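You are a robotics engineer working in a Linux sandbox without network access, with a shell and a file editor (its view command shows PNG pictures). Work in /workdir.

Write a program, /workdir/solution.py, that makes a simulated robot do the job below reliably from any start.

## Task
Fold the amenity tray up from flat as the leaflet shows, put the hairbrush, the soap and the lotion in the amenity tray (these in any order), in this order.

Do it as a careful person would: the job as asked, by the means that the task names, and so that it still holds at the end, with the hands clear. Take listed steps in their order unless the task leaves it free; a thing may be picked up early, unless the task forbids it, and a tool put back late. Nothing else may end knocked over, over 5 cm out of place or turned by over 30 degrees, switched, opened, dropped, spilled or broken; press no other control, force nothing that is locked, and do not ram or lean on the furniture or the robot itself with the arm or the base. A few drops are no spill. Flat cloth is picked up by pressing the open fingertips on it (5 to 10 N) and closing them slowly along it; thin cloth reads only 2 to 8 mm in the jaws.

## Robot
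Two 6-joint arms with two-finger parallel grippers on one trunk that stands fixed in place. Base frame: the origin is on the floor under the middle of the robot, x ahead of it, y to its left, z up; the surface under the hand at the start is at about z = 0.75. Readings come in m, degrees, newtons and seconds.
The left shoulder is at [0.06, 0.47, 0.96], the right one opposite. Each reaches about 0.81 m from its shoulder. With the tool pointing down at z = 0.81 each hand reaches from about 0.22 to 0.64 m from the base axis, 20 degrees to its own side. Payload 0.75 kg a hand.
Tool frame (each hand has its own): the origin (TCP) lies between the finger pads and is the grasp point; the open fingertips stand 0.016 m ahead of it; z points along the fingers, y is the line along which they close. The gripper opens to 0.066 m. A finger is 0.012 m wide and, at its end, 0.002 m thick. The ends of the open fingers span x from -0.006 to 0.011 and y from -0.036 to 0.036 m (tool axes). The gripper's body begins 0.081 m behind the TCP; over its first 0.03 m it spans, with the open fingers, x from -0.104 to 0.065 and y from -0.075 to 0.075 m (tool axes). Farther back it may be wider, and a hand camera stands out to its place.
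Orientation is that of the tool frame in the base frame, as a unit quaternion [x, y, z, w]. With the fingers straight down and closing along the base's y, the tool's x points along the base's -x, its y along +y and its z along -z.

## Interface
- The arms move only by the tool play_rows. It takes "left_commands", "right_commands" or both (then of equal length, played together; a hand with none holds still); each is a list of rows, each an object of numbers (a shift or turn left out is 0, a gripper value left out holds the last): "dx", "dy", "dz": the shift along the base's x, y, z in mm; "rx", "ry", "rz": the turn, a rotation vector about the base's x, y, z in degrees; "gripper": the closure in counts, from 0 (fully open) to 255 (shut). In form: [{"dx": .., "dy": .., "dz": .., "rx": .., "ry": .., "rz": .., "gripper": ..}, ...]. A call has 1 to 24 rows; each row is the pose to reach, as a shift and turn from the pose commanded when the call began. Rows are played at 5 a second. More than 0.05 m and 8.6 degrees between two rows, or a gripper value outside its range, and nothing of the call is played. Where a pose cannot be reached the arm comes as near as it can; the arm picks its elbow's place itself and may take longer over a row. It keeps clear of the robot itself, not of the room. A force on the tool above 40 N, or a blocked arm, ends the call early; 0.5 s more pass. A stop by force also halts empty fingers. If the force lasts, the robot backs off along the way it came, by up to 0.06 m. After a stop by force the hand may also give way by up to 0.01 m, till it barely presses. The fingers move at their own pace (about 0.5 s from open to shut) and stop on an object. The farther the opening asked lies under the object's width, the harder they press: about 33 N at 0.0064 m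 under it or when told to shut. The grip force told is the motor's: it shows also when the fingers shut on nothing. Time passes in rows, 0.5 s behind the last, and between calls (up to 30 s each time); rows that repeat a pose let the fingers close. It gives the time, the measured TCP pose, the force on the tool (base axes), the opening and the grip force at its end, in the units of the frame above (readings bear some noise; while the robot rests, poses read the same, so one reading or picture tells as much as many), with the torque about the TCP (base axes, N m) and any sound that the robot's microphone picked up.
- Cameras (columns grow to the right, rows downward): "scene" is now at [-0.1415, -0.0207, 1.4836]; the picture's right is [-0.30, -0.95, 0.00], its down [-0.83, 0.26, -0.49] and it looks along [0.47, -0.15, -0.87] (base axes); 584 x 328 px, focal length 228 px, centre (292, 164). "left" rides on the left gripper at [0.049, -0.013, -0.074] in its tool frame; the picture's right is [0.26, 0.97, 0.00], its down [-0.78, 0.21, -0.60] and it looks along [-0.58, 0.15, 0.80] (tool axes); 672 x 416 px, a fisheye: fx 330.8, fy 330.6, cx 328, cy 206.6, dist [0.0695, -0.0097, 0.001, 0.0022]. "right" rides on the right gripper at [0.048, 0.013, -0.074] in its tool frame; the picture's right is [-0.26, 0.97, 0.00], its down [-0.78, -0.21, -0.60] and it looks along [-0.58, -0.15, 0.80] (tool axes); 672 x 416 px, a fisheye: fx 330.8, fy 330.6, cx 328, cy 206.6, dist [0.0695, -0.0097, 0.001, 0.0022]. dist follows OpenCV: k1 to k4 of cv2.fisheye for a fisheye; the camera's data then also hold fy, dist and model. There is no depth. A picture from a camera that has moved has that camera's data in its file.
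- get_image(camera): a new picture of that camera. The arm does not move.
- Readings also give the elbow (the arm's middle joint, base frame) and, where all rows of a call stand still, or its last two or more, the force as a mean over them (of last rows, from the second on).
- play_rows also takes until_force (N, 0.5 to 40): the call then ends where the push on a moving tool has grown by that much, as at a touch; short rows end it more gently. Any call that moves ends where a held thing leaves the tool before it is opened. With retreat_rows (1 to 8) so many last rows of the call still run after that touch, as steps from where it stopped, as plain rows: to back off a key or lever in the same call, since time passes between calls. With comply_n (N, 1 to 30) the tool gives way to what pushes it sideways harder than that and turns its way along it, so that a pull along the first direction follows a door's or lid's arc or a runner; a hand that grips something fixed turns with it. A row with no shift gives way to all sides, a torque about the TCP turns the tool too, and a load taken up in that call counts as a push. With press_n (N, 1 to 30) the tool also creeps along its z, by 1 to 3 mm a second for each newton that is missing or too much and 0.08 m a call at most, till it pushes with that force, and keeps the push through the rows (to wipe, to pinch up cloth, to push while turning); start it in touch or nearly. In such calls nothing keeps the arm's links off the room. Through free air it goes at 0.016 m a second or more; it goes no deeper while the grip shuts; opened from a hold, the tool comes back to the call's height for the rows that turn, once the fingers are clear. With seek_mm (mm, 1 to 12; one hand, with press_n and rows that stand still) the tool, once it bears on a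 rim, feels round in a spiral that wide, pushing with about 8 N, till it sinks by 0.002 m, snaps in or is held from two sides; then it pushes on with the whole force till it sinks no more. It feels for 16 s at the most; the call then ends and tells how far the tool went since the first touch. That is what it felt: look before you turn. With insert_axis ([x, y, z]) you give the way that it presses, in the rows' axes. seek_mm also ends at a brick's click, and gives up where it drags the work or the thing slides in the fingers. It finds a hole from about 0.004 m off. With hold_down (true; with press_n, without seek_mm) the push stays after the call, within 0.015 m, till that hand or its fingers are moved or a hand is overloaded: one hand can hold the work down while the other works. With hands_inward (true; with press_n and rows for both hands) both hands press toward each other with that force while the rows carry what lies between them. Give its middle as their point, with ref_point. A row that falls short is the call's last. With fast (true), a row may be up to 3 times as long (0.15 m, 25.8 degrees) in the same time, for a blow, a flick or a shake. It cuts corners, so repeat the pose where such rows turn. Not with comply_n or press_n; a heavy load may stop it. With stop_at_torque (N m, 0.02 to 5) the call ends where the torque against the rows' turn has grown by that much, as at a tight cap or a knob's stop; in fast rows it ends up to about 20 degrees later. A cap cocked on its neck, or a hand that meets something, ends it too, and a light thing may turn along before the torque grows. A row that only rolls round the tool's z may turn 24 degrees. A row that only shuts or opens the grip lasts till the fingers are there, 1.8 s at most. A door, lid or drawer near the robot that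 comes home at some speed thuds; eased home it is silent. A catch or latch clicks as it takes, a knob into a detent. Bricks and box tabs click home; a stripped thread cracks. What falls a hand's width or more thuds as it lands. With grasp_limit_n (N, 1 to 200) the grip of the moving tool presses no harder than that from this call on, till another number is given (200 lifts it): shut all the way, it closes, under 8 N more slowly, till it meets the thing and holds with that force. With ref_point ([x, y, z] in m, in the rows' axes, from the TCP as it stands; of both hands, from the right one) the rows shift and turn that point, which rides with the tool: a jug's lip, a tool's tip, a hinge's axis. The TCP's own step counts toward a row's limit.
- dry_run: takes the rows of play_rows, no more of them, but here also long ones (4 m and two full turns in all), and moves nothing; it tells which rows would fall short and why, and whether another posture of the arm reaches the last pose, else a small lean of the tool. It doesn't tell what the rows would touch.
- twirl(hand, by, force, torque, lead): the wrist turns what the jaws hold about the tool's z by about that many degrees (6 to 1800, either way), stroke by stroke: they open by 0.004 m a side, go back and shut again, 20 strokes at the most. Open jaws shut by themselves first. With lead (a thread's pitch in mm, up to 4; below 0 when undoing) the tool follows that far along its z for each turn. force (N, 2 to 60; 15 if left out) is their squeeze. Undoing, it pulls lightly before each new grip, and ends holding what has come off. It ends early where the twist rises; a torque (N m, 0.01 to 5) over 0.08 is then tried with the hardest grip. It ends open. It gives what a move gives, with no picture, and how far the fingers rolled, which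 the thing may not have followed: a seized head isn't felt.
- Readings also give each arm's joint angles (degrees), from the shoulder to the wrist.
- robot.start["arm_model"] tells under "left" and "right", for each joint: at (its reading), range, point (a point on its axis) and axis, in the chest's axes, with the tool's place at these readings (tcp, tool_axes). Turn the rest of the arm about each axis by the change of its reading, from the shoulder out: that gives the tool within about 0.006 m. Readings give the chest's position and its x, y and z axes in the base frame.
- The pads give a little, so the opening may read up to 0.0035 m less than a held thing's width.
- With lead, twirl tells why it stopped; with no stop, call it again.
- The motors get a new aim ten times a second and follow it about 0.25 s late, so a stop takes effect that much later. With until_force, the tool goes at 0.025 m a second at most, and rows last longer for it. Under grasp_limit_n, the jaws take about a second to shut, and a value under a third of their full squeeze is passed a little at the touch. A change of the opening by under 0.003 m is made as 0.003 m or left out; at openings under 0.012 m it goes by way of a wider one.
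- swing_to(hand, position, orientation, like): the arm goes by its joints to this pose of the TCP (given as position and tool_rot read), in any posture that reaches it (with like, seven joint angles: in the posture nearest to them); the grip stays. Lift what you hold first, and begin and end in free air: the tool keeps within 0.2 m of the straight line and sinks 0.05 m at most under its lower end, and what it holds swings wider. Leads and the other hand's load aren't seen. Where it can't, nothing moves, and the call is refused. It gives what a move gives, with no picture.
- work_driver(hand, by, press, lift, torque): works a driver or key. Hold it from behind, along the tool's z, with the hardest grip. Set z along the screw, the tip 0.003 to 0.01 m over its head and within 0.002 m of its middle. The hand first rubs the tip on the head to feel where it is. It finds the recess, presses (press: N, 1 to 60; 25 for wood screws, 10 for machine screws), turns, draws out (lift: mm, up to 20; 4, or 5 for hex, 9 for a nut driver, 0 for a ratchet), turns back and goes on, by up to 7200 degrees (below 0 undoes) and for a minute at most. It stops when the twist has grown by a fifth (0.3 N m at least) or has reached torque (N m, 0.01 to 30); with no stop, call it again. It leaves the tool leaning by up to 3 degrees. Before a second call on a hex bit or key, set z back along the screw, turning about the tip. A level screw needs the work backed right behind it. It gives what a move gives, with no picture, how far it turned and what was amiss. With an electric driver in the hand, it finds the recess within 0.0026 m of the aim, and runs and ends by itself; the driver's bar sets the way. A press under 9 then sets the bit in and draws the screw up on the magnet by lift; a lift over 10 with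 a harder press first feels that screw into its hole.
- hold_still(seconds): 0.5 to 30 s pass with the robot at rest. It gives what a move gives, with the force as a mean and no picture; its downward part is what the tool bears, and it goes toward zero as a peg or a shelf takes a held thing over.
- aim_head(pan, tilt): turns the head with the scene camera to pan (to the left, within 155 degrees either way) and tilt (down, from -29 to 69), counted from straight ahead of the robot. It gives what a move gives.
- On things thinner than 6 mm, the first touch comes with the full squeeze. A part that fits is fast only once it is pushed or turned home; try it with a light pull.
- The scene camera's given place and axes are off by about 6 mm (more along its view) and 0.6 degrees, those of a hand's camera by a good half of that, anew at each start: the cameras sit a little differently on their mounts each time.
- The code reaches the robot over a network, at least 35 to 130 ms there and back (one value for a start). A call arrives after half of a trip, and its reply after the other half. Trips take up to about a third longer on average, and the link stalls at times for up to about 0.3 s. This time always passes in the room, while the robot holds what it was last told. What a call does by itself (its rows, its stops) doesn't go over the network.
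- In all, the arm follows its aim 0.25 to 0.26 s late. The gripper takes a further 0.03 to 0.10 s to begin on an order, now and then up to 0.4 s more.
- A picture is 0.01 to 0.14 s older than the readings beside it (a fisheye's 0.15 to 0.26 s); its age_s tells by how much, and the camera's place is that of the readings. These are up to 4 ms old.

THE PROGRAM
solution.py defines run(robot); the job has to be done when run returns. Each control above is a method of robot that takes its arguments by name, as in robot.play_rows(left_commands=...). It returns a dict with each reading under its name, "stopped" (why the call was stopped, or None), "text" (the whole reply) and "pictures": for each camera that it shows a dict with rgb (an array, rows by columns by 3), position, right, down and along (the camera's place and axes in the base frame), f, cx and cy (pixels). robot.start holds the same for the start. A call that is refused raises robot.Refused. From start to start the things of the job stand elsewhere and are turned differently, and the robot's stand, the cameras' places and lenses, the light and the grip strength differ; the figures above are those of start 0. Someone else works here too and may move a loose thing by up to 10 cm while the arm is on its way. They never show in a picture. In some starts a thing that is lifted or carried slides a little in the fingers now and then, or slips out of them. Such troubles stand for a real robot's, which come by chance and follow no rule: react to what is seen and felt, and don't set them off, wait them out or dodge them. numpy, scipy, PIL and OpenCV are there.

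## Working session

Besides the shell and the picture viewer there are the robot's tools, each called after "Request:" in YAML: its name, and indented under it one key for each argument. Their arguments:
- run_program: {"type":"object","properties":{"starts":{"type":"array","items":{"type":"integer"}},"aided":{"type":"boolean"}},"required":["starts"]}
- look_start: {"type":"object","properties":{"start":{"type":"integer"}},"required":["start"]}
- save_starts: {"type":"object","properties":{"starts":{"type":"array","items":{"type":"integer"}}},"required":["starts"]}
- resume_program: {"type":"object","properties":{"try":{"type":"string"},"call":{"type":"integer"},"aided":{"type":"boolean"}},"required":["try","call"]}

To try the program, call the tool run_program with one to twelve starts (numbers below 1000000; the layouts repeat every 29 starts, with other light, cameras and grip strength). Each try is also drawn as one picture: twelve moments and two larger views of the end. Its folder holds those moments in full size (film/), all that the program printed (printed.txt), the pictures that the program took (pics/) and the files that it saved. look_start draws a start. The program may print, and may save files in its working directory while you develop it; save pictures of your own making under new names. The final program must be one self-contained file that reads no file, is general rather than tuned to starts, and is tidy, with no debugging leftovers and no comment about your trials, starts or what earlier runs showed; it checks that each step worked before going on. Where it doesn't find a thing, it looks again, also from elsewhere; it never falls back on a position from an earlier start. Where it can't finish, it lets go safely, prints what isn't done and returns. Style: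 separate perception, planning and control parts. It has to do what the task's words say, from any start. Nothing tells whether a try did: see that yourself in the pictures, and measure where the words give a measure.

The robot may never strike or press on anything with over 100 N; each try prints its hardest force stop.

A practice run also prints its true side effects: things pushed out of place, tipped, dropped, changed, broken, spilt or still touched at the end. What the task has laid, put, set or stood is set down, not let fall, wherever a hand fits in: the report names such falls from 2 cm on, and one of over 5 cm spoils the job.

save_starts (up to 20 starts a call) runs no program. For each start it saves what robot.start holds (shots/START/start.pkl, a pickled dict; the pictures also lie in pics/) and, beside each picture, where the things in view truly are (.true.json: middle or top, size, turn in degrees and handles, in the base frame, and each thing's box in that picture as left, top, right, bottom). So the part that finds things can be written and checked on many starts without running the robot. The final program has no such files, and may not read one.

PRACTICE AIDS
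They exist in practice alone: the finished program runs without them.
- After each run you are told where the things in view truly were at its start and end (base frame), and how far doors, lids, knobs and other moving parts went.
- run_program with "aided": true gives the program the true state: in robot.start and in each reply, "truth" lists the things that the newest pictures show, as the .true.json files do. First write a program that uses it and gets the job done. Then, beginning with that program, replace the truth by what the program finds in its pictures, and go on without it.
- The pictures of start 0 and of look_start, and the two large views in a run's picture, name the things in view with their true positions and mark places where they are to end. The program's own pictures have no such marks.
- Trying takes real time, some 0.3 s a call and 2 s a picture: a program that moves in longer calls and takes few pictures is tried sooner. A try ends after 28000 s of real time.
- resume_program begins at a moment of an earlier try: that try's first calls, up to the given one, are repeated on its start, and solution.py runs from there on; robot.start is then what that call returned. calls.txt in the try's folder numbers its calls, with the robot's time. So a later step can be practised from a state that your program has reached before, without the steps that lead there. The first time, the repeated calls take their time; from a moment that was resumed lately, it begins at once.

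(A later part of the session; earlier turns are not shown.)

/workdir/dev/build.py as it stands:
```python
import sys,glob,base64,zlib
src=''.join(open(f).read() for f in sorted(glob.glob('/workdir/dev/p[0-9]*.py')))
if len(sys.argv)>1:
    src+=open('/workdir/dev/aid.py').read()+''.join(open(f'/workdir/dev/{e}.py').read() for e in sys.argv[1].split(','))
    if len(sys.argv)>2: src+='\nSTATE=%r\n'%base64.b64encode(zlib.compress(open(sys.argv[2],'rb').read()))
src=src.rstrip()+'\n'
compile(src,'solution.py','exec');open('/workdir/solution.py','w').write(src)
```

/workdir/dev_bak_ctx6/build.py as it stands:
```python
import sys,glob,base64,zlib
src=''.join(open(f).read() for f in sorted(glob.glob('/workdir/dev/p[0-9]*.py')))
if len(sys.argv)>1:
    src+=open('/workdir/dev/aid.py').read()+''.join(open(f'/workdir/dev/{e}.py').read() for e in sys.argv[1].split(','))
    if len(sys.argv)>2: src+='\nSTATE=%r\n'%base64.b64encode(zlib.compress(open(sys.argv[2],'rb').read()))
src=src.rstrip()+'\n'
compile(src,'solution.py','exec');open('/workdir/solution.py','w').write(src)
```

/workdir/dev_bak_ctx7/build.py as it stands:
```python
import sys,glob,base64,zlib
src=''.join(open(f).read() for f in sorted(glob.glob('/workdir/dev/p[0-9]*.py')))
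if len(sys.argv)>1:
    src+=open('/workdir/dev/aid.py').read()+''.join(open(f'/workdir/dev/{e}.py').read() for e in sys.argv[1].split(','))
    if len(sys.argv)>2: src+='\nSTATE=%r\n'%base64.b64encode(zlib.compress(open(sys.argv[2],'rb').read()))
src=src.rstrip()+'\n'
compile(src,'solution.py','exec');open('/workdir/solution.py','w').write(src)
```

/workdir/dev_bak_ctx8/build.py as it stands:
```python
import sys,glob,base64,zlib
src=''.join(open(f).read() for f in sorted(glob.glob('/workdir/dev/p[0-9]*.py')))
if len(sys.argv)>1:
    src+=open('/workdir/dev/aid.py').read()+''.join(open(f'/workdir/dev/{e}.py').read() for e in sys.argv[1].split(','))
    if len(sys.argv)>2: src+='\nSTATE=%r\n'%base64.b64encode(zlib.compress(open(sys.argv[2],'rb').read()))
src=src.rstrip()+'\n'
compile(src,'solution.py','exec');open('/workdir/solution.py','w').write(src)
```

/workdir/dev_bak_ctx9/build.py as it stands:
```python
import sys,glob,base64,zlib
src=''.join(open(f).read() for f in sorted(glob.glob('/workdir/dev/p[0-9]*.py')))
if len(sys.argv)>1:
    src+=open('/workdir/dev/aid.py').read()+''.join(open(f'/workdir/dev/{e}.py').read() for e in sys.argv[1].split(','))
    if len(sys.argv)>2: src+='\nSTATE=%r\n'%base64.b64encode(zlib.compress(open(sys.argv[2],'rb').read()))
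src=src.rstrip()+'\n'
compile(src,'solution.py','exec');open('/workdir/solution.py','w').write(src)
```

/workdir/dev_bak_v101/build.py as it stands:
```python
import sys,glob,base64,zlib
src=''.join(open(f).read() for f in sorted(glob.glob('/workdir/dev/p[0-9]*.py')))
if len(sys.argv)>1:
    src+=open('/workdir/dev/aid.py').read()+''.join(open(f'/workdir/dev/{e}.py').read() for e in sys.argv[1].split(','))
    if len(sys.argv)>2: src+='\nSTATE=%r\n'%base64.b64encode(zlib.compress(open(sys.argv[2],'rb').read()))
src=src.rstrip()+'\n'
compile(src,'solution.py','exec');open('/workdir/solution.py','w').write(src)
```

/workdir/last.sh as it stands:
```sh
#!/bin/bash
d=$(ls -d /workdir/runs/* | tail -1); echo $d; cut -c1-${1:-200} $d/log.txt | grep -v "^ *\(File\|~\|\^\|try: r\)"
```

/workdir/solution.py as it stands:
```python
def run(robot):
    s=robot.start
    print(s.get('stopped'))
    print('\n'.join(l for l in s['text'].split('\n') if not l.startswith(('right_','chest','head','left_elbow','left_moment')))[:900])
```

```bash
cd /workdir; python3 dev/build.py e10 runs/103_start269/cp138.pkl
```

```text
(no output)
```

Request:
resume_program:
  try: "102_start269"
  call: 148
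  aided: true

```text
start 269: the program ran to its end; ended at 701 s after 197 calls; force stops 2, the hardest at 46 N; side effects: none; picture: runs/107_start269/film.png
truly, at the start (base frame, m): amenity tray middle [0.35, 0.288, 0.751], turned -91.0 degrees; hairbrush middle [0.364, -0.097, 0.768], turned 106.0 degrees; amenity tray inside top [0.354, 0.288, 0.753], turned -91.0 degrees; soap middle [0.295, -0.159, 0.769], turned 106.0 degrees; lotion middle [0.27, -0.072, 0.795], turned 106.0 degrees; amenity tray left back ear middle [0.434, 0.408, 0.751], turned to 0.0 degrees (shut 90.0, open 0.0); toiletries board middle [0.318, -0.11, 0.754], turned 106.0 degrees; amenity tray left outer wall middle [0.352, 0.411, 0.751], turned to 0.0 degrees (shut 90.0, open 0.0); amenity tray left wall top middle [0.352, 0.438, 0.751], turned to -0.0 degrees (shut 90.0, open 0.0); amenity tray back wall middle [0.433, 0.287, 0.751], turned to -0.0 degrees (shut 90.0, open 0.0); amenity tray left inner wall middle [0.353, 0.465, 0.751], turned to -0.0 degrees (shut 90.0, open 0.0); amenity tray right inner wall middle [0.348, 0.112, 0.751], turned to -0.0 degrees (shut 90.0, open 0.0); amenity tray right wall top middle [0.348, 0.139, 0.751], turned to -0.0 degrees (shut 90.0, open 0.0); amenity tray left front ear middle [0.27, 0.41, 0.751], turned to -0.0 degrees (shut 90.0, open 0.0); amenity tray right front ear middle [0.267, 0.169, 0.751], turned to 0.0 degrees (shut 90.0, open 0.0); amenity tray right outer wall middle [0.349, 0.166, 0.751], turned to 0.0 degrees (shut 90.0, open 0.0)
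truly, at the end (base frame, m): amenity tray middle [0.366, 0.28, 0.751], turned -93.0 degrees; hairbrush middle [0.364, -0.097, 0.768], turned 106.0 degrees; amenity tray inside top [0.37, 0.28, 0.753], turned -93.0 degrees; soap middle [0.295, -0.159, 0.769], turned 106.0 degrees; lotion middle [0.27, -0.072, 0.795], turned 106.0 degrees; amenity tray front wall middle [0.307, 0.283, 0.776], turned to 90.1 degrees (shut 90.0, open 0.0); amenity tray left front ear middle [0.304, 0.403, 0.774], turned to -19.3 degrees (shut 90.0, open 0.0); amenity tray left outer wall middle [0.372, 0.403, 0.752], turned to 0.2 degrees (shut 90.0, open 0.0); amenity tray back wall middle [0.424, 0.278, 0.776], turned to 92.2 degrees (shut 90.0, open 0.0); amenity tray left wall top middle [0.373, 0.43, 0.752], turned to 0.0 degrees (shut 90.0, open 0.0); amenity tray right front ear middle [0.293, 0.164, 0.774], turned to -19.3 degrees (shut 90.0, open 0.0); amenity tray left inner wall middle [0.374, 0.457, 0.752], turned to -0.0 degrees (shut 90.0, open 0.0); amenity tray left back ear middle [0.443, 0.394, 0.775], turned to -31.6 degrees (shut 90.0, open 0.0); amenity tray right outer wall middle [0.36, 0.158, 0.752], turned to 0.2 degrees (shut 90.0, open 0.0); surface spray bottle trigger middle [0.47, -0.495, 0.93], turned to -0.0 degrees (shut 0.0, open 20.0); amenity tray right wall top middle [0.359, 0.131, 0.752], turned to -0.0 degrees (shut 90.0, open 0.0)
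truly, parts that move: amenity tray left back ear turns from 90 (shut) to 0 (open) degrees: 0 at the start, -59.2 to 0.1 on the way, -31.6 at the end; amenity tray left outer wall turns from 90 (shut) to 0 (open) degrees: 0 at the start, 0 to 0.7 on the way, 0.2 at the end; amenity tray left wall top turns from 90 (shut) to 0 (open) degrees: -0 at the start, -0 to -0 on the way, 0 at the end; amenity tray back wall turns from 90 (shut) to 0 (open) degrees: -0 at the start, -0 to 154.7 on the way, 92.2 at the end; amenity tray left inner wall turns from 90 (shut) to 0 (open) degrees: -0 at the start, -0 to -0 on the way, -0 at the end; amenity tray right inner wall turns from 90 (shut) to 0 (open) degrees: -0 at the start, -0 to -0 on the way, -0 at the end; amenity tray right wall top turns from 90 (shut) to 0 (open) degrees: -0 at the start, -0 to -0 on the way, -0 at the end; amenity tray left front ear turns from 90 (shut) to 0 (open) degrees: -0 at the start, -39.6 to 0.1 on the way, -19.3 at the end
```

```bash
cd /workdir; ./last.sh 150; python3 dev/build.py
```

```text
/workdir/runs/107_start269
[380.6 289.9 -89.4] W 9,14 +(e 0,0 o 0,0,0) -(e 0,0 o 0,0,0) [374.7 291.2 -89.5] W 25,12 +(e 0,0 o 0,-0,-0) -(e 0,0 o 0,-0,nan)
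jaw [30. 59.  0.] -1 0 stance -0.4 47.1
  #155 overlap 0.71 0
#165 sight 0.000 err [0.7 0.2] -0.2 T [361.8 290.8 -90.1] W 25,12 |  W 23,12
  #181 overlap 0.77 0
#181 stroke at [  0. -59.] 0 from 12.0 to 74.1
#190 sight 0.000 0.000 err [ 1.1 -0.1] -0.0 T [364.6 289.1 -90.3] W 25,36 |  W 23,37
  #206 overlap 0.66 0
#206 stroke at [30. 59.] 0 from 23.2 to 82.3
#215 sight 0.000 0.000 err [ 0.8 -0.3] -0.1 T [360.6 289.7 -90.6] W 42,36 |  W 41,37
  #232 overlap 0.63 0
#232 stroke at [  0. -59.] 0 from 37.1 to 131.5
#241 sight 0.000 0.000 err [0.6 0.5] -0.1 T [366.9 288.2 -90.9] W 42,79 |  W 40,80
  #258 overlap 0.67 0
#258 stroke at [30. 59.] 0 from 40.1 to 120.0
#267 sight 0.000 0.000 err [0.9 0.5] -0.1 T [363.4 288.0 -91.0] W 72,79 |  W 72,80
  #275 stopped in row 5 (left hand): the force on the tool passed its limit at 46 N (the readings are from after the stop); the commanded pose is now 
  #283 overlap 0.58 0
#283 stroke at [30. 59.] 0 from 72.1 to 126.5
#293 sight 0.000 0.000 err [0.9 0.9] -0.1 T [364.5 285.6 -91.0] W 78,79 |  W 79,79
  #309 overlap 0.67 0
#309 stroke at [  0. -59.] 0 from 79.2 to 150.0
#318 sight 0.000 0.000 err [0.6 1.3] -0.1 T [366.8 285.1 -91.2] W 68,90 +(e nan,-19 o 0,-0,nan) -(e -1,-19 o 0,0,-0) |  W 69,89 +(e -1,-19 o 0,0,0) -(
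  #336 overlap 0.61 0
#336 stroke at [30. 59.] 0 from 69.0 to 150.0
#345 sight 0.000 0.000 err [0.5 0.8] 0.1 T [360.8 286.3 -91.6] W 92,90 +(e nan,-19 o 0,-0,nan) -(e -32,-19 o 0,0,-0) |  W 93,90 +(e -31,-19 o 0,0,0) -
WALLS
calls 345 real 501.4
```

```bash
cd /workdir; python3 dev/build.py; cp solution.py solution_v108.py; diff solution_v101.py solution.py
```

```text
988c988
<         """Where the lit top ends on the robot's side of the nearest thing that lies on it."""
---
>         """Where the top ends on the robot's side of the nearest thing that lies on it; its face is darker, most of all in blue."""
991c991
<         profile = np.log(sample(view.smooth[..., 0], view.project(grid), 0.0) + 6)
---
>         profile = np.log(sample(view.smooth[..., 2], view.project(grid), 0.0) + 6)
993c993
<         peaks = np.flatnonzero((rise > 0.08) & (rise == ndimage.maximum_filter1d(rise, 7)))
---
>         peaks = np.flatnonzero((rise > 0.05) & (rise == ndimage.maximum_filter1d(rise, 7)))
2088c2088,2089
<         self.rig.ease(self.worker, 8.0)
---
>         with contextlib.suppress(Setback):
>             self.rig.ease(self.worker, 8.0)
2268a2270
>         """Carries the tray to where the table bears the holding hand's push and both hands reach, unless it lies so."""
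2271c2273,2274
<             if workable(*chains, self.tray.pose, holds, self.scene.surroundings(), 3.0):
---
>             if (self.scene.bench.carries(self.tray.pose, 48, 20)
>                     and workable(*chains, self.tray.pose, holds, self.scene.surroundings(), 3.0)):
```

Request:
run_program:
  starts: [277,278,279,280,281,282,283,284,285,286,287,288]

```text
start 277: the program ran to its end; ended at 1496 s after 681 calls; force stops 0; side effects: none; picture: runs/108_start277/film.png
truly, at the start (base frame, m): amenity tray middle [0.399, 0.246, 0.751], turned 67.0 degrees; hairbrush middle [0.393, -0.121, 0.768], turned 93.0 degrees; amenity tray inside top [0.395, 0.247, 0.753], turned 67.0 degrees; soap middle [0.312, -0.166, 0.769], turned 93.0 degrees; lotion middle [0.307, -0.076, 0.795], turned 93.0 degrees; toiletries board middle [0.345, -0.124, 0.754], turned 93.0 degrees; amenity tray right outer wall middle [0.445, 0.359, 0.751], turned to 0.0 degrees (shut 90.0, open 0.0); amenity tray right wall top middle [0.456, 0.384, 0.751], turned to -0.0 degrees (shut 90.0, open 0.0); amenity tray right back ear middle [0.369, 0.388, 0.751], turned to -0.0 degrees (shut 90.0, open 0.0); amenity tray back wall middle [0.322, 0.278, 0.751], turned to -0.0 degrees (shut 90.0, open 0.0); amenity tray right front ear middle [0.52, 0.326, 0.751], turned to 0.0 degrees (shut 90.0, open 0.0); amenity tray front wall middle [0.475, 0.214, 0.751], turned to -0.0 degrees (shut 90.0, open 0.0); amenity tray left inner wall middle [0.331, 0.083, 0.751], turned to -0.0 degrees (shut 90.0, open 0.0); amenity tray right inner wall middle [0.466, 0.409, 0.751], turned to -0.0 degrees (shut 90.0, open 0.0); amenity tray left wall top middle [0.341,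 0.107, 0.751], turned to -0.0 degrees (shut 90.0, open 0.0); amenity tray left front ear middle [0.428, 0.103, 0.751], turned to -0.0 degrees (shut 90.0, open 0.0)
truly, at the end (base frame, m): amenity tray middle [0.35, 0.048, 0.751], turned -176.0 degrees; hairbrush middle [0.339, 0.072, 0.763], turned -177.0 degrees; amenity tray inside top [0.35, 0.044, 0.753], turned -176.0 degrees; soap middle [0.311, 0.021, 0.764], turned -86.0 degrees; lotion middle [0.394, 0.031, 0.79], turned 37.0 degrees; surface spray bottle trigger middle [0.52, -0.545, 0.93], turned to -0.0 degrees (shut 0.0, open 20.0); teaspoon middle [0.285, -0.56, 0.757], turned -82.0 degrees; sponge middle [0.375, -0.68, 0.766]; surface spray bottle middle [0.55, -0.54, 0.862], turned 10.0 degrees; coaster middle [0.285, -0.695, 0.753], turned -90.0 degrees; folding leaflet middle [0.564, -0.264, 0.883], turned -83.0 degrees; right desk drawer middle [0.416, -0.389, 0.628], slid to 0.0 (shut 0.0, open 0.36); kettle plug middle [0.558, -0.702, 0.783], turned -90.0 degrees; kettle cord middle [0.581, -0.648, 0.762]; toiletries board middle [0.345, -0.124, 0.754], turned 93.0 degrees; amenity tray front wall middle [0.346, 0.107, 0.776], turned to 89.8 degrees (shut 90.0, open 0.0)
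truly, parts that move: amenity tray right outer wall turns from 90 (shut) to 0 (open) degrees: 0 at the start, -0.1 to 91.4 on the way, 89.4 at the end; amenity tray right wall top turns from 90 (shut) to 0 (open) degrees: -0 at the start, -0 to 98.7 on the way, 91.5 at the end; amenity tray right back ear turns from 90 (shut) to 0 (open) degrees: -0 at the start, -29.7 to 136.6 on the way, 89.5 at the end; amenity tray back wall turns from 90 (shut) to 0 (open) degrees: -0 at the start, -0 to 149 on the way, 89.4 at the end; amenity tray right front ear turns from 90 (shut) to 0 (open) degrees: 0 at the start, -50.8 to 144.8 on the way, 89.5 at the end; amenity tray front wall turns from 90 (shut) to 0 (open) degrees: -0 at the start, -0 to 152.2 on the way, 89.8 at the end; amenity tray left inner wall turns from 90 (shut) to 0 (open) degrees: -0 at the start, -0 to 107.1 on the way, 87.1 at the end; amenity tray right inner wall turns from 90 (shut) to 0 (open) degrees: -0 at the start, -0 to 108.3 on the way, 87.6 at the end

start 278: the program ran to its end; ended at 1402 s after 663 calls; force stops 0; side effects: none; picture: runs/108_start278/film.png
truly, at the start (base frame, m): amenity tray middle [0.396, 0.112, 0.751], turned 65.0 degrees; hairbrush middle [0.315, -0.233, 0.768], turned -72.0 degrees; amenity tray inside top [0.393, 0.114, 0.753], turned 65.0 degrees; soap middle [0.382, -0.169, 0.769], turned -72.0 degrees; lotion middle [0.41, -0.254, 0.795], turned -72.0 degrees; toiletries board middle [0.361, -0.218, 0.754], turned -72.0 degrees; folding leaflet middle [0.583, -0.287, 0.883], turned -93.0 degrees; amenity tray left inner wall middle [0.32, -0.047, 0.751], turned to -0.0 degrees (shut 90.0, open 0.0); amenity tray left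 front ear middle [0.418, -0.032, 0.751], turned to -0.0 degrees (shut 90.0, open 0.0); amenity tray left wall top middle [0.332, -0.023, 0.751], turned to -0.0 degrees (shut 90.0, open 0.0); amenity tray left back ear middle [0.271, 0.039, 0.751], turned to 0.0 degrees (shut 90.0, open 0.0); amenity tray back wall middle [0.321, 0.148, 0.751], turned to -0.0 degrees (shut 90.0, open 0.0); amenity tray left outer wall middle [0.344, 0.002, 0.751], turned to 0.0 degrees (shut 90.0, open 0.0); amenity tray front wall middle [0.471, 0.077, 0.751], turned to -0.0 degrees (shut 90.0, open 0.0); amenity tray right back ear middle [0.374, 0.256, 0.751], turned to -0.0 degrees (shut 90.0, open 0.0); amenity tray right outer wall middle [0.449, 0.223, 0.751], turned to 0.0 degrees (shut 90.0, open 0.0)
truly, at the end (base frame, m): amenity tray middle [0.343, 0.0, 0.751], turned -115.0 degrees; hairbrush middle [0.312, 0.004, 0.763], turned 65.0 degrees; amenity tray inside top [0.346, -0.002, 0.753], turned -115.0 degrees; soap middle [0.378, 0.025, 0.764], turned 155.0 degrees; lotion middle [0.343, -0.044, 0.79], turned -36.0 degrees; surface spray bottle trigger middle [0.52, -0.595, 0.93], turned to -0.0 degrees (shut 0.0, open 20.0); teaspoon middle [0.285, -0.61, 0.757], turned -82.0 degrees; surface spray bottle middle [0.55, -0.59, 0.862], turned 10.0 degrees; toiletries board middle [0.361, -0.218, 0.754], turned -72.0 degrees; sponge middle [0.375, -0.73, 0.766]; coaster middle [0.285, -0.745, 0.753], turned -90.0 degrees; folding leaflet middle [0.583, -0.287, 0.883], turned -93.0 degrees; right desk drawer middle [0.416, -0.439, 0.628], slid to 0.0 (shut 0.0, open 0.36); amenity tray right wall top middle [0.302, -0.086, 0.799], turned to 92.8 degrees (shut 90.0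, open 0.0)
truly, parts that move: amenity tray left inner wall turns from 90 (shut) to 0 (open) degrees: -0 at the start, -0 to 108.3 on the way, 88.4 at the end; amenity tray left front ear turns from 90 (shut) to 0 (open) degrees: -0 at the start, -49.9 to 136 on the way, 89.5 at the end; amenity tray left wall top turns from 90 (shut) to 0 (open) degrees: -0 at the start, -0 to 98.7 on the way, 90.8 at the end; amenity tray left back ear turns from 90 (shut) to 0 (open) degrees: 0 at the start, -24.6 to 145 on the way, 89.5 at the end; amenity tray back wall turns from 90 (shut) to 0 (open) degrees: -0 at the start, -0 to 146.9 on the way, 89.4 at the end; amenity tray left outer wall turns from 90 (shut) to 0 (open) degrees: 0 at the start, -0.1 to 90.5 on the way, 89.4 at the end; amenity tray front wall turns from 90 (shut) to 0 (open) degrees: -0 at the start, -0 to 152.1 on the way, 89.9 at the end; amenity tray right back ear turns from 90 (shut) to 0 (open) degrees: -0 at the start, -24.6 to 137.7 on the way, 89.5 at the end

start 279: the program ran to its end; ended at 1508 s after 689 calls; force stops 0; side effects: none; picture: runs/108_start279/film.png
truly, at the start (base frame, m): amenity tray middle [0.529, 0.222, 0.751], turned -86.0 degrees; hairbrush middle [0.5, -0.133, 0.768], turned 98.0 degrees; amenity tray inside top [0.533, 0.223, 0.753], turned -86.0 degrees; soap middle [0.424, -0.184, 0.769], turned 98.0 degrees; lotion middle [0.411, -0.095, 0.795], turned 98.0 degrees; toiletries board middle [0.453, -0.139, 0.754], turned 98.0 degrees; amenity tray front wall middle [0.446, 0.217, 0.751], turned to -0.0 degrees (shut 90.0, open 0.0); amenity tray left front ear middle [0.439, 0.338, 0.751], turned to -0.0 degrees (shut 90.0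, open 0.0); amenity tray right front ear middle [0.455, 0.097, 0.751], turned to 0.0 degrees (shut 90.0, open 0.0); amenity tray left outer wall middle [0.521, 0.345, 0.751], turned to 0.0 degrees (shut 90.0, open 0.0); amenity tray right inner wall middle [0.54, 0.046, 0.751], turned to -0.0 degrees (shut 90.0, open 0.0); amenity tray left wall top middle [0.519, 0.372, 0.751], turned to -0.0 degrees (shut 90.0, open 0.0); amenity tray left inner wall middle [0.517, 0.399, 0.751], turned to -0.0 degrees (shut 90.0, open 0.0); amenity tray right outer wall middle [0.536, 0.1, 0.751], turned to 0.0 degrees (shut 90.0, open 0.0); amenity tray back wall middle [0.612, 0.228, 0.751], turned to -0.0 degrees (shut 90.0, open 0.0); amenity tray left back ear middle [0.603, 0.348, 0.751], turned to 0.0 degrees (shut 90.0, open 0.0)
truly, at the end (base frame, m): amenity tray middle [0.421, 0.028, 0.751], turned 3.0 degrees; hairbrush middle [0.414, 0.053, 0.763], turned 3.0 degrees; amenity tray inside top [0.421, 0.032, 0.753], turned 3.0 degrees; soap middle [0.456, 0.006, 0.764], turned 92.0 degrees; lotion middle [0.379, 0.007, 0.79], turned -167.0 degrees; teaspoon middle [0.385, -0.56, 0.757], turned -82.0 degrees; coaster middle [0.385, -0.695, 0.753], turned -90.0 degrees; surface spray bottle trigger middle [0.62, -0.545, 0.93], turned to -0.0 degrees (shut 0.0, open 20.0); sponge middle [0.475, -0.68, 0.766]; surface spray bottle middle [0.65, -0.54, 0.862], turned 10.0 degrees
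truly, parts that move: amenity tray front wall turns from 90 (shut) to 0 (open) degrees: -0 at the start, -0 to 146.6 on the way, 89.4 at the end; amenity tray left front ear turns from 90 (shut) to 0 (open) degrees: -0 at the start, -23.6 to 138.5 on the way, 89.5 at the end; amenity tray right front ear turns from 90 (shut) to 0 (open) degrees: 0 at the start, -23.6 to 143.9 on the way, 89.5 at the end; amenity tray left outer wall turns from 90 (shut) to 0 (open) degrees: 0 at the start, -0.1 to 90.5 on the way, 89.4 at the end; amenity tray right inner wall turns from 90 (shut) to 0 (open) degrees: -0 at the start, -0 to 105.8 on the way, 88.5 at the end; amenity tray left wall top turns from 90 (shut) to 0 (open) degrees: -0 at the start, -0 to 98.3 on the way, 91 at the end; amenity tray left inner wall turns from 90 (shut) to 0 (open) degrees: -0 at the start, -0 to 110.5 on the way, 88.1 at the end; amenity tray right outer wall turns from 90 (shut) to 0 (open) degrees: 0 at the start, -0.1 to 90.5 on the way, 89.4 at the end

start 280: the program ran to its end; ended at 1509 s after 721 calls; force stops 0; side effects: none; picture: runs/108_start280/film.png
truly, at the start (base frame, m): amenity tray middle [0.511, 0.139, 0.751], turned 82.0 degrees; hairbrush middle [0.459, -0.383, 0.768], turned -11.0 degrees; amenity tray inside top [0.507, 0.14, 0.753], turned 82.0 degrees; soap middle [0.435, -0.293, 0.769], turned -11.0 degrees; lotion middle [0.523, -0.311, 0.795], turned -11.0 degrees; toiletries board middle [0.468, -0.335, 0.754], turned -11.0 degrees; amenity tray left back ear middle [0.414, 0.031, 0.751], turned to 0.0 degrees (shut 90.0, open 0.0); amenity tray left inner wall middle [0.488, -0.036, 0.751], turned to -0.0 degrees (shut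 90.0, open 0.0); amenity tray back wall middle [0.429, 0.15, 0.751], turned to -0.0 degrees (shut 90.0, open 0.0); folding leaflet middle [0.695, -0.34, 0.883], turned -90.0 degrees; amenity tray left wall top middle [0.492, -0.009, 0.751], turned to -0.0 degrees (shut 90.0, open 0.0); amenity tray left outer wall middle [0.495, 0.018, 0.751], turned to 0.0 degrees (shut 90.0, open 0.0); amenity tray right back ear middle [0.446, 0.27, 0.751], turned to -0.0 degrees (shut 90.0, open 0.0); amenity tray left front ear middle [0.576, 0.009, 0.751], turned to -0.0 degrees (shut 90.0, open 0.0); amenity tray right outer wall middle [0.527, 0.261, 0.751], turned to 0.0 degrees (shut 90.0, open 0.0); amenity tray front wall middle [0.594, 0.128, 0.751], turned to -0.0 degrees (shut 90.0, open 0.0)
truly, at the end (base frame, m): amenity tray middle [0.41, -0.064, 0.751], turned -90.0 degrees; hairbrush middle [0.381, -0.073, 0.763], turned -89.0 degrees; amenity tray inside top [0.414, -0.064, 0.753], turned -90.0 degrees; soap middle [0.434, -0.027, 0.764], turned 0.0 degrees; lotion middle [0.428, -0.105, 0.79], turned -130.0 degrees; teaspoon middle [0.385, -0.66, 0.757], turned -82.0 degrees; toiletries board middle [0.468, -0.335, 0.754], turned -11.0 degrees; surface spray bottle trigger middle [0.62, -0.645, 0.93], turned to -0.0 degrees (shut 0.0, open 20.0); amenity tray right wall top middle [0.41, -0.159, 0.8], turned to 89.9 degrees (shut 90.0, open 0.0); amenity tray right outer wall middle [0.41, -0.163, 0.776], turned to 89.4 degrees (shut 90.0, open 0.0); amenity tray right inner wall middle [0.41, -0.156, 0.776], turned to 89.2 degrees (shut 90.0, open 0.0); coaster middle [0.385, -0.795, 0.753], turned -90.0 degrees
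truly, parts that move: amenity tray left back ear turns from 90 (shut) to 0 (open) degrees: 0 at the start, -64 to 143.5 on the way, 89.5 at the end; amenity tray left inner wall turns from 90 (shut) to 0 (open) degrees: -0 at the start, -0 to 106.4 on the way, 87.8 at the end; amenity tray back wall turns from 90 (shut) to 0 (open) degrees: -0 at the start, -0 to 156.1 on the way, 89.4 at the end; amenity tray left wall top turns from 90 (shut) to 0 (open) degrees: -0 at the start, -0 to 99.7 on the way, 91.3 at the end; amenity tray left outer wall turns from 90 (shut) to 0 (open) degrees: 0 at the start, -0.1 to 90.5 on the way, 89.4 at the end; amenity tray right back ear turns from 90 (shut) to 0 (open) degrees: -0 at the start, -64 to 138.6 on the way, 89.5 at the end; amenity tray left front ear turns from 90 (shut) to 0 (open) degrees: -0 at the start, -27.8 to 139 on the way, 89.5 at the end; amenity tray right outer wall turns from 90 (shut) to 0 (open) degrees: 0 at the start, -0.1 to 90.5 on the way, 89.4 at the end

start 281: the program ran to its end; ended at 1435 s after 695 calls; force stops 0; side effects: none; picture: runs/108_start281/film.png
truly, at the start (base frame, m): amenity tray middle [0.487, 0.126, 0.751], turned -75.0 degrees; hairbrush middle [0.496, -0.263, 0.768], turned 0.0 degrees; amenity tray inside top [0.491, 0.127, 0.753], turned -75.0 degrees; soap middle [0.456, -0.18, 0.769], turned 0.0 degrees; lotion middle [0.546, -0.18, 0.795], turned 0.0 degrees; amenity tray left front ear middle [0.377, 0.221, 0.751], turned to -0.0 degrees (shut 90.0, open 0.0); amenity tray front wall middle [0.407, 0.104, 0.751], turned to -0.0 degrees (shut 90.0, open 0.0); amenity tray left outer wall middle [0.456, 0.244, 0.751], turned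 to 0.0 degrees (shut 90.0, open 0.0); amenity tray left wall top middle [0.449, 0.271, 0.751], turned to -0.0 degrees (shut 90.0, open 0.0); amenity tray left inner wall middle [0.442, 0.297, 0.751], turned to -0.0 degrees (shut 90.0, open 0.0); amenity tray right front ear middle [0.439, -0.012, 0.751], turned to 0.0 degrees (shut 90.0, open 0.0); amenity tray left back ear middle [0.535, 0.263, 0.751], turned to 0.0 degrees (shut 90.0, open 0.0); toiletries board middle [0.496, -0.215, 0.754], turned 0.0 degrees; amenity tray back wall middle [0.568, 0.147, 0.751], turned to -0.0 degrees (shut 90.0, open 0.0); amenity tray right outer wall middle [0.519, 0.007, 0.751], turned to 0.0 degrees (shut 90.0, open 0.0); amenity tray right inner wall middle [0.533, -0.045, 0.751], turned to -0.0 degrees (shut 90.0, open 0.0)
truly, at the end (base frame, m): amenity tray middle [0.459, -0.011, 0.751], turned 85.0 degrees; hairbrush middle [0.431, -0.021, 0.763], turned -95.0 degrees; amenity tray inside top [0.455, -0.011, 0.753], turned 85.0 degrees; soap middle [0.484, 0.02, 0.764], turned -5.0 degrees; lotion middle [0.474, -0.053, 0.79], turned -34.0 degrees; teaspoon middle [0.435, -0.61, 0.757], turned -82.0 degrees; coaster middle [0.435, -0.745, 0.753], turned -90.0 degrees; surface spray bottle trigger middle [0.67, -0.595, 0.93], turned to -0.0 degrees (shut 0.0, open 20.0); toiletries board middle [0.496, -0.215, 0.754], turned 0.0 degrees
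truly, parts that move: amenity tray left front ear turns from 90 (shut) to 0 (open) degrees: -0 at the start, -27.9 to 138.4 on the way, 89.5 at the end; amenity tray front wall turns from 90 (shut) to 0 (open) degrees: -0 at the start, -0 to 146.2 on the way, 89.4 at the end; amenity tray left outer wall turns from 90 (shut) to 0 (open) degrees: 0 at the start, -0.1 to 90.5 on the way, 89.4 at the end; amenity tray left wall top turns from 90 (shut) to 0 (open) degrees: -0 at the start, -0 to 97 on the way, 91.6 at the end; amenity tray left inner wall turns from 90 (shut) to 0 (open) degrees: -0 at the start, -0 to 108.3 on the way, 87.6 at the end; amenity tray right front ear turns from 90 (shut) to 0 (open) degrees: 0 at the start, -27.9 to 144.5 on the way, 89.5 at the end; amenity tray left back ear turns from 90 (shut) to 0 (open) degrees: 0 at the start, -49.9 to 144.4 on the way, 89.5 at the end; amenity tray back wall turns from 90 (shut) to 0 (open) degrees: -0 at the start, -0 to 152.1 on the way, 89.9 at the end

start 282: the program ran to its end; ended at 1550 s after 715 calls; force stops 0; side effects: none; picture: runs/108_start282/film.png
truly, at the start (base frame, m): amenity tray middle [0.55, 0.228, 0.751], turned 22.0 degrees; hairbrush middle [0.401, -0.139, 0.768], turned -56.0 degrees; amenity tray inside top [0.549, 0.231, 0.753], turned 22.0 degrees; soap middle [0.447, -0.059, 0.769], turned -56.0 degrees; lotion middle [0.498, -0.133, 0.795], turned -56.0 degrees; amenity tray left inner wall middle [0.386, 0.161, 0.751], turned to -0.0 degrees (shut 90.0, open 0.0); amenity tray left wall top middle [0.411, 0.171, 0.751], turned to -0.0 degrees (shut 90.0, open 0.0); amenity tray left outer wall middle [0.437, 0.182, 0.751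], turned to 0.0 degrees (shut 90.0, open 0.0); amenity tray left back ear middle [0.408, 0.258, 0.751], turned to 0.0 degrees (shut 90.0, open 0.0); amenity tray left front ear middle [0.469, 0.107, 0.751], turned to -0.0 degrees (shut 90.0, open 0.0); amenity tray back wall middle [0.519, 0.305, 0.751], turned to -0.0 degrees (shut 90.0, open 0.0); amenity tray front wall middle [0.581, 0.15, 0.751], turned to -0.0 degrees (shut 90.0, open 0.0); toiletries board middle [0.441, -0.112, 0.754], turned -56.0 degrees; amenity tray right back ear middle [0.631, 0.349, 0.751], turned to -0.0 degrees (shut 90.0, open 0.0); amenity tray right outer wall middle [0.664, 0.273, 0.751], turned to 0.0 degrees (shut 90.0, open 0.0); amenity tray right front ear middle [0.693, 0.197, 0.751], turned to 0.0 degrees (shut 90.0, open 0.0)
truly, at the end (base frame, m): amenity tray middle [0.421, 0.075, 0.751], turned -165.0 degrees; hairbrush middle [0.421, 0.101, 0.763], turned -165.0 degrees; amenity tray inside top [0.422, 0.071, 0.753], turned -165.0 degrees; soap middle [0.414, 0.046, 0.764], turned 105.0 degrees; lotion middle [0.46, 0.064, 0.79], turned 49.0 degrees; teaspoon middle [0.385, -0.51, 0.757], turned -82.0 degrees; coaster middle [0.385, -0.645, 0.753], turned -90.0 degrees; surface spray bottle trigger middle [0.62, -0.495, 0.93], turned to -0.0 degrees (shut 0.0, open 20.0); sponge middle [0.475, -0.63, 0.766]; surface spray bottle middle [0.65, -0.49, 0.862], turned 10.0 degrees; amenity tray front wall middle [0.406, 0.132, 0.776], turned to 90.0 degrees (shut 90.0, open 0.0)
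truly, parts that move: amenity tray left inner wall turns from 90 (shut) to 0 (open) degrees: -0 at the start, -0 to 107.3 on the way, 88.6 at the end; amenity tray left wall top turns from 90 (shut) to 0 (open) degrees: -0 at the start, -0.1 to 99.4 on the way, 90.5 at the end; amenity tray left outer wall turns from 90 (shut) to 0 (open) degrees: 0 at the start, -0.1 to 90.5 on the way, 89.4 at the end; amenity tray left back ear turns from 90 (shut) to 0 (open) degrees: 0 at the start, -60.3 to 143.3 on the way, 89.5 at the end; amenity tray left front ear turns from 90 (shut) to 0 (open) degrees: -0 at the start, -41.3 to 135.3 on the way, 89.5 at the end; amenity tray back wall turns from 90 (shut) to 0 (open) degrees: -0 at the start, -0 to 154.7 on the way, 89.4 at the end; amenity tray front wall turns from 90 (shut) to 0 (open) degrees: -0 at the start, -0 to 149.7 on the way, 90 at the end; amenity tray right back ear turns from 90 (shut) to 0 (open) degrees: -0 at the start, -60.3 to 138.7 on the way, 89.5 at the end

start 283: the program ran to its end; ended at 1675 s after 784 calls; force stops 0; side effects: none; picture: runs/108_start283/film.png
truly, at the start (base frame, m): amenity tray middle [0.337, 0.013, 0.751], turned 85.0 degrees; hairbrush middle [0.303, -0.313, 0.768], turned -116.0 degrees; amenity tray inside top [0.333, 0.013, 0.753], turned 85.0 degrees; soap middle [0.395, -0.314, 0.769], turned -116.0 degrees; lotion middle [0.355, -0.394, 0.795], turned -116.0 degrees; amenity tray front wall middle [0.42, 0.006, 0.751], turned to -0.0 degrees (shut 90.0, open 0.0); amenity tray back wall middle [0.255, 0.02, 0.751], turned to -0.0 degrees (shut 90.0, open 0.0); amenity tray right outer wall middle [0.347, 0.135, 0.751], turned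 to 0.0 degrees (shut 90.0, open 0.0); amenity tray right front ear middle [0.429, 0.127, 0.751], turned to 0.0 degrees (shut 90.0, open 0.0); amenity tray right wall top middle [0.349, 0.162, 0.751], turned to -0.0 degrees (shut 90.0, open 0.0); amenity tray right back ear middle [0.266, 0.14, 0.751], turned to -0.0 degrees (shut 90.0, open 0.0); amenity tray left outer wall middle [0.328, -0.109, 0.751], turned to 0.0 degrees (shut 90.0, open 0.0); toiletries board middle [0.346, -0.334, 0.754], turned -116.0 degrees; amenity tray left front ear middle [0.409, -0.114, 0.751], turned to -0.0 degrees (shut 90.0, open 0.0); amenity tray right inner wall middle [0.352, 0.189, 0.751], turned to -0.0 degrees (shut 90.0, open 0.0); amenity tray left back ear middle [0.246, -0.101, 0.751], turned to 0.0 degrees (shut 90.0, open 0.0)
truly, at the end (base frame, m): amenity tray middle [0.341, -0.009, 0.751], turned -114.0 degrees; hairbrush middle [0.31, -0.007, 0.763], turned 66.0 degrees; amenity tray inside top [0.344, -0.011, 0.753], turned -114.0 degrees; soap middle [0.38, 0.013, 0.764], turned 156.0 degrees; lotion middle [0.339, -0.057, 0.79], turned 56.0 degrees; surface spray bottle trigger middle [0.52, -0.595, 0.93], turned to -0.0 degrees (shut 0.0, open 20.0); toiletries board middle [0.346, -0.334, 0.754], turned -116.0 degrees; teaspoon middle [0.285, -0.61, 0.757], turned -82.0 degrees; surface spray bottle middle [0.55, -0.59, 0.862], turned 10.0 degrees; sponge middle [0.375, -0.73, 0.766]; coaster middle [0.285, -0.745, 0.753], turned -90.0 degrees; folding leaflet middle [0.571, -0.286, 0.883], turned -92.0 degrees; right desk drawer middle [0.416, -0.439, 0.628], slid to 0.0 (shut 0.0, open 0.36); amenity tray right wall top middle [0.301, -0.096, 0.799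], turned to 91.6 degrees (shut 90.0, open 0.0); amenity tray right outer wall middle [0.3, -0.099, 0.776], turned to 89.4 degrees (shut 90.0, open 0.0)
truly, parts that move: amenity tray front wall turns from 90 (shut) to 0 (open) degrees: -0 at the start, -0 to 147.7 on the way, 89.8 at the end; amenity tray back wall turns from 90 (shut) to 0 (open) degrees: -0 at the start, -0 to 148.5 on the way, 89.4 at the end; amenity tray right outer wall turns from 90 (shut) to 0 (open) degrees: 0 at the start, -0.1 to 90.5 on the way, 89.4 at the end; amenity tray right front ear turns from 90 (shut) to 0 (open) degrees: 0 at the start, -26.5 to 144.3 on the way, 89.5 at the end; amenity tray right wall top turns from 90 (shut) to 0 (open) degrees: -0 at the start, -0 to 99.2 on the way, 91.6 at the end; amenity tray right back ear turns from 90 (shut) to 0 (open) degrees: -0 at the start, -27.8 to 137.6 on the way, 89.5 at the end; amenity tray left outer wall turns from 90 (shut) to 0 (open) degrees: 0 at the start, -0.1 to 90.5 on the way, 89.4 at the end; amenity tray left front ear turns from 90 (shut) to 0 (open) degrees: -0 at the start, -26.5 to 137.2 on the way, 89.5 at the end

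start 284: the program ran to its end; ended at 1482 s after 704 calls; force stops 0; side effects: none; picture: runs/108_start284/film.png
truly, at the start (base frame, m): amenity tray middle [0.445, 0.144, 0.751], turned -90.0 degrees; hairbrush middle [0.329, -0.224, 0.768], turned -66.0 degrees; amenity tray inside top [0.449, 0.144, 0.753], turned -90.0 degrees; soap middle [0.388, -0.154, 0.769], turned -66.0 degrees; lotion middle [0.425, -0.236, 0.795], turned -66.0 degrees; amenity tray front wall middle [0.362, 0.145, 0.751], turned to -0.0 degrees (shut 90.0, open 0.0); toiletries board middle [0.373, -0.205, 0.754], turned -66.0 degrees; amenity tray left front ear middle [0.364, 0.265, 0.751], turned to -0.0 degrees (shut 90.0, open 0.0); amenity tray left outer wall middle [0.446, 0.267, 0.751], turned to 0.0 degrees (shut 90.0, open 0.0); amenity tray left wall top middle [0.446, 0.294, 0.751], turned to -0.0 degrees (shut 90.0, open 0.0); amenity tray left inner wall middle [0.446, 0.321, 0.751], turned to -0.0 degrees (shut 90.0, open 0.0); amenity tray right inner wall middle [0.445, -0.032, 0.751], turned to -0.0 degrees (shut 90.0, open 0.0); amenity tray back wall middle [0.529, 0.144, 0.751], turned to -0.0 degrees (shut 90.0, open 0.0); amenity tray right front ear middle [0.363, 0.024, 0.751], turned to 0.0 degrees (shut 90.0, open 0.0); amenity tray left back ear middle [0.528, 0.265, 0.751], turned to 0.0 degrees (shut 90.0, open 0.0); amenity tray right outer wall middle [0.445, 0.022, 0.751], turned to 0.0 degrees (shut 90.0, open 0.0)
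truly, at the end (base frame, m): amenity tray middle [0.366, -0.02, 0.751], turned 18.0 degrees; hairbrush middle [0.349, 0.002, 0.763], turned 18.0 degrees; amenity tray inside top [0.365, -0.016, 0.753], turned 18.0 degrees; soap middle [0.408, -0.032, 0.764], turned 108.0 degrees; lotion middle [0.331, -0.051, 0.79], turned 102.0 degrees; surface spray bottle trigger middle [0.52, -0.595, 0.93], turned to -0.0 degrees (shut 0.0, open 20.0); teaspoon middle [0.285, -0.61, 0.757], turned -82.0 degrees; surface spray bottle middle [0.55, -0.59, 0.862], turned 10.0 degrees; sponge middle [0.375, -0.73, 0.766]; coaster middle [0.285, -0.745, 0.753], turned -90.0 degrees; toiletries board middle [0.373, -0.205, 0.754], turned -66.0 degrees; folding leaflet middle [0.595, -0.29, 0.883], turned -90.0 degrees; right desk drawer middle [0.416, -0.439, 0.628], slid to 0.0 (shut 0.0, open 0.36)
truly, parts that move: amenity tray front wall turns from 90 (shut) to 0 (open) degrees: -0 at the start, -0 to 146.1 on the way, 89.4 at the end; amenity tray left front ear turns from 90 (shut) to 0 (open) degrees: -0 at the start, -22.3 to 138.3 on the way, 89.5 at the end; amenity tray left outer wall turns from 90 (shut) to 0 (open) degrees: 0 at the start, -0.1 to 90.5 on the way, 89.4 at the end; amenity tray left wall top turns from 90 (shut) to 0 (open) degrees: -0 at the start, -0 to 99.2 on the way, 90.5 at the end; amenity tray left inner wall turns from 90 (shut) to 0 (open) degrees: -0 at the start, -0 to 110 on the way, 88.7 at the end; amenity tray right inner wall turns from 90 (shut) to 0 (open) degrees: -0 at the start, -0 to 107.9 on the way, 87.5 at the end; amenity tray back wall turns from 90 (shut) to 0 (open) degrees: -0 at the start, -0 to 152.4 on the way, 90.2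 at the end; amenity tray right front ear turns from 90 (shut) to 0 (open) degrees: 0 at the start, -22.3 to 145.9 on the way, 89.5 at the end

start 285: the program ran to its end; ended at 1534 s after 742 calls; force stops 1, the hardest at 40 N; side effects: none; picture: runs/108_start285/film.png
truly, at the start (base frame, m): amenity tray middle [0.463, 0.127, 0.751], turned 79.0 degrees; hairbrush middle [0.379, -0.295, 0.768], turned -105.0 degrees; amenity tray inside top [0.459, 0.128, 0.753], turned 79.0 degrees; soap middle [0.47, -0.277, 0.769], turned -105.0 degrees; lotion middle [0.447, -0.364, 0.795], turned -105.0 degrees; amenity tray left back ear middle [0.36, 0.024, 0.751], turned to 0.0 degrees (shut 90.0, open 0.0); amenity tray back wall middle [0.381, 0.142, 0.751], turned to -0.0 degrees (shut 90.0, open 0.0); amenity tray left outer wall middle [0.44, 0.007, 0.751], turned to 0.0 degrees (shut 90.0, open 0.0); amenity tray left wall top middle [0.435, -0.02, 0.751], turned to -0.0 degrees (shut 90.0, open 0.0); amenity tray left inner wall middle [0.43, -0.047, 0.751], turned to -0.0 degrees (shut 90.0, open 0.0); amenity tray right back ear middle [0.405, 0.261, 0.751], turned to -0.0 degrees (shut 90.0, open 0.0); amenity tray left front ear middle [0.521, -0.007, 0.751], turned to -0.0 degrees (shut 90.0, open 0.0); amenity tray front wall middle [0.545, 0.111, 0.751], turned to -0.0 degrees (shut 90.0, open 0.0); amenity tray right outer wall middle [0.486, 0.247, 0.751], turned to 0.0 degrees (shut 90.0, open 0.0); amenity tray right wall top middle [0.491, 0.274, 0.751], turned to -0.0 degrees (shut 90.0, open 0.0); amenity tray right inner wall middle [0.496, 0.301, 0.751], turned to -0.0 degrees (shut 90.0, open 0.0)
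truly, at the end (base frame, m): amenity tray middle [0.365, -0.027, 0.751], turned -92.0 degrees; hairbrush middle [0.336, -0.036, 0.763], turned 88.0 degrees; amenity tray inside top [0.369, -0.027, 0.753], turned -92.0 degrees; soap middle [0.389, 0.01, 0.764], turned 178.0 degrees; lotion middle [0.381, -0.069, 0.79], turned 134.0 degrees; teaspoon middle [0.335, -0.66, 0.757], turned -82.0 degrees; toiletries board middle [0.426, -0.307, 0.754], turned -105.0 degrees; surface spray bottle trigger middle [0.57, -0.645, 0.93], turned to -0.0 degrees (shut 0.0, open 20.0); folding leaflet middle [0.637, -0.375, 0.883], turned -88.0 degrees; surface spray bottle middle [0.6, -0.64, 0.862], turned 10.0 degrees; amenity tray right wall top middle [0.362, -0.122, 0.799], turned to 91.2 degrees (shut 90.0, open 0.0); coaster middle [0.335, -0.795, 0.753], turned -90.0 degrees; sponge middle [0.425, -0.78, 0.766]; amenity tray right outer wall middle [0.362, -0.125, 0.776], turned to 89.4 degrees (shut 90.0, open 0.0); amenity tray right inner wall middle [0.362, -0.118, 0.776], turned to 88.0 degrees (shut 90.0, open 0.0); right desk drawer middle [0.466, -0.489, 0.628], slid to 0.0 (shut 0.0, open 0.36)
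truly, parts that move: amenity tray left back ear turns from 90 (shut) to 0 (open) degrees: 0 at the start, -27.7 to 145.3 on the way, 89.5 at the end; amenity tray back wall turns from 90 (shut) to 0 (open) degrees: -0 at the start, -0 to 147.9 on the way, 89.4 at the end; amenity tray left outer wall turns from 90 (shut) to 0 (open) degrees: 0 at the start, -0.1 to 90.5 on the way, 89.4 at the end; amenity tray left wall top turns from 90 (shut) to 0 (open) degrees: -0 at the start, -0.2 to 99.5 on the way, 91.3 at the end; amenity tray left inner wall turns from 90 (shut) to 0 (open) degrees: -0 at the start, -0.1 to 110 on the way, 87.8 at the end; amenity tray right back ear turns from 90 (shut) to 0 (open) degrees: -0 at the start, -27.7 to 139.5 on the way, 89.5 at the end; amenity tray left front ear turns from 90 (shut) to 0 (open) degrees: -0 at the start, -27.9 to 136.8 on the way, 89.5 at the end; amenity tray front wall turns from 90 (shut) to 0 (open) degrees: -0 at the start, -0 to 146.4 on the way, 89.8 at the end

start 286: the program ran to its end; ended at 1831 s after 867 calls; force stops 0; side effects: none; picture: runs/108_start286/film.png
truly, at the start (base frame, m): amenity tray middle [0.543, 0.229, 0.751], turned -110.0 degrees; hairbrush middle [0.422, -0.109, 0.768], turned -119.0 degrees; amenity tray inside top [0.547, 0.228, 0.753], turned -110.0 degrees; soap middle [0.514, -0.115, 0.769], turned -119.0 degrees; lotion middle [0.47, -0.193, 0.795], turned -119.0 degrees; toiletries board middle [0.464, -0.133, 0.754], turned -119.0 degrees; amenity tray front wall middle [0.465, 0.258, 0.751], turned to -0.0 degrees (shut 90.0, open 0.0); amenity tray right front ear middle [0.425, 0.144, 0.751], turned to 0.0 degrees (shut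 90.0, open 0.0); amenity tray right inner wall middle [0.483, 0.063, 0.751], turned to -0.0 degrees (shut 90.0, open 0.0); amenity tray right outer wall middle [0.502, 0.114, 0.751], turned to 0.0 degrees (shut 90.0, open 0.0); amenity tray left front ear middle [0.508, 0.371, 0.751], turned to -0.0 degrees (shut 90.0, open 0.0); amenity tray right wall top middle [0.492, 0.089, 0.751], turned to -0.0 degrees (shut 90.0, open 0.0); amenity tray left outer wall middle [0.585, 0.345, 0.751], turned to 0.0 degrees (shut 90.0, open 0.0); amenity tray left wall top middle [0.595, 0.37, 0.751], turned to -0.0 degrees (shut 90.0, open 0.0); amenity tray back wall middle [0.622, 0.201, 0.751], turned to -0.0 degrees (shut 90.0, open 0.0); amenity tray right back ear middle [0.579, 0.088, 0.751], turned to -0.0 degrees (shut 90.0, open 0.0)
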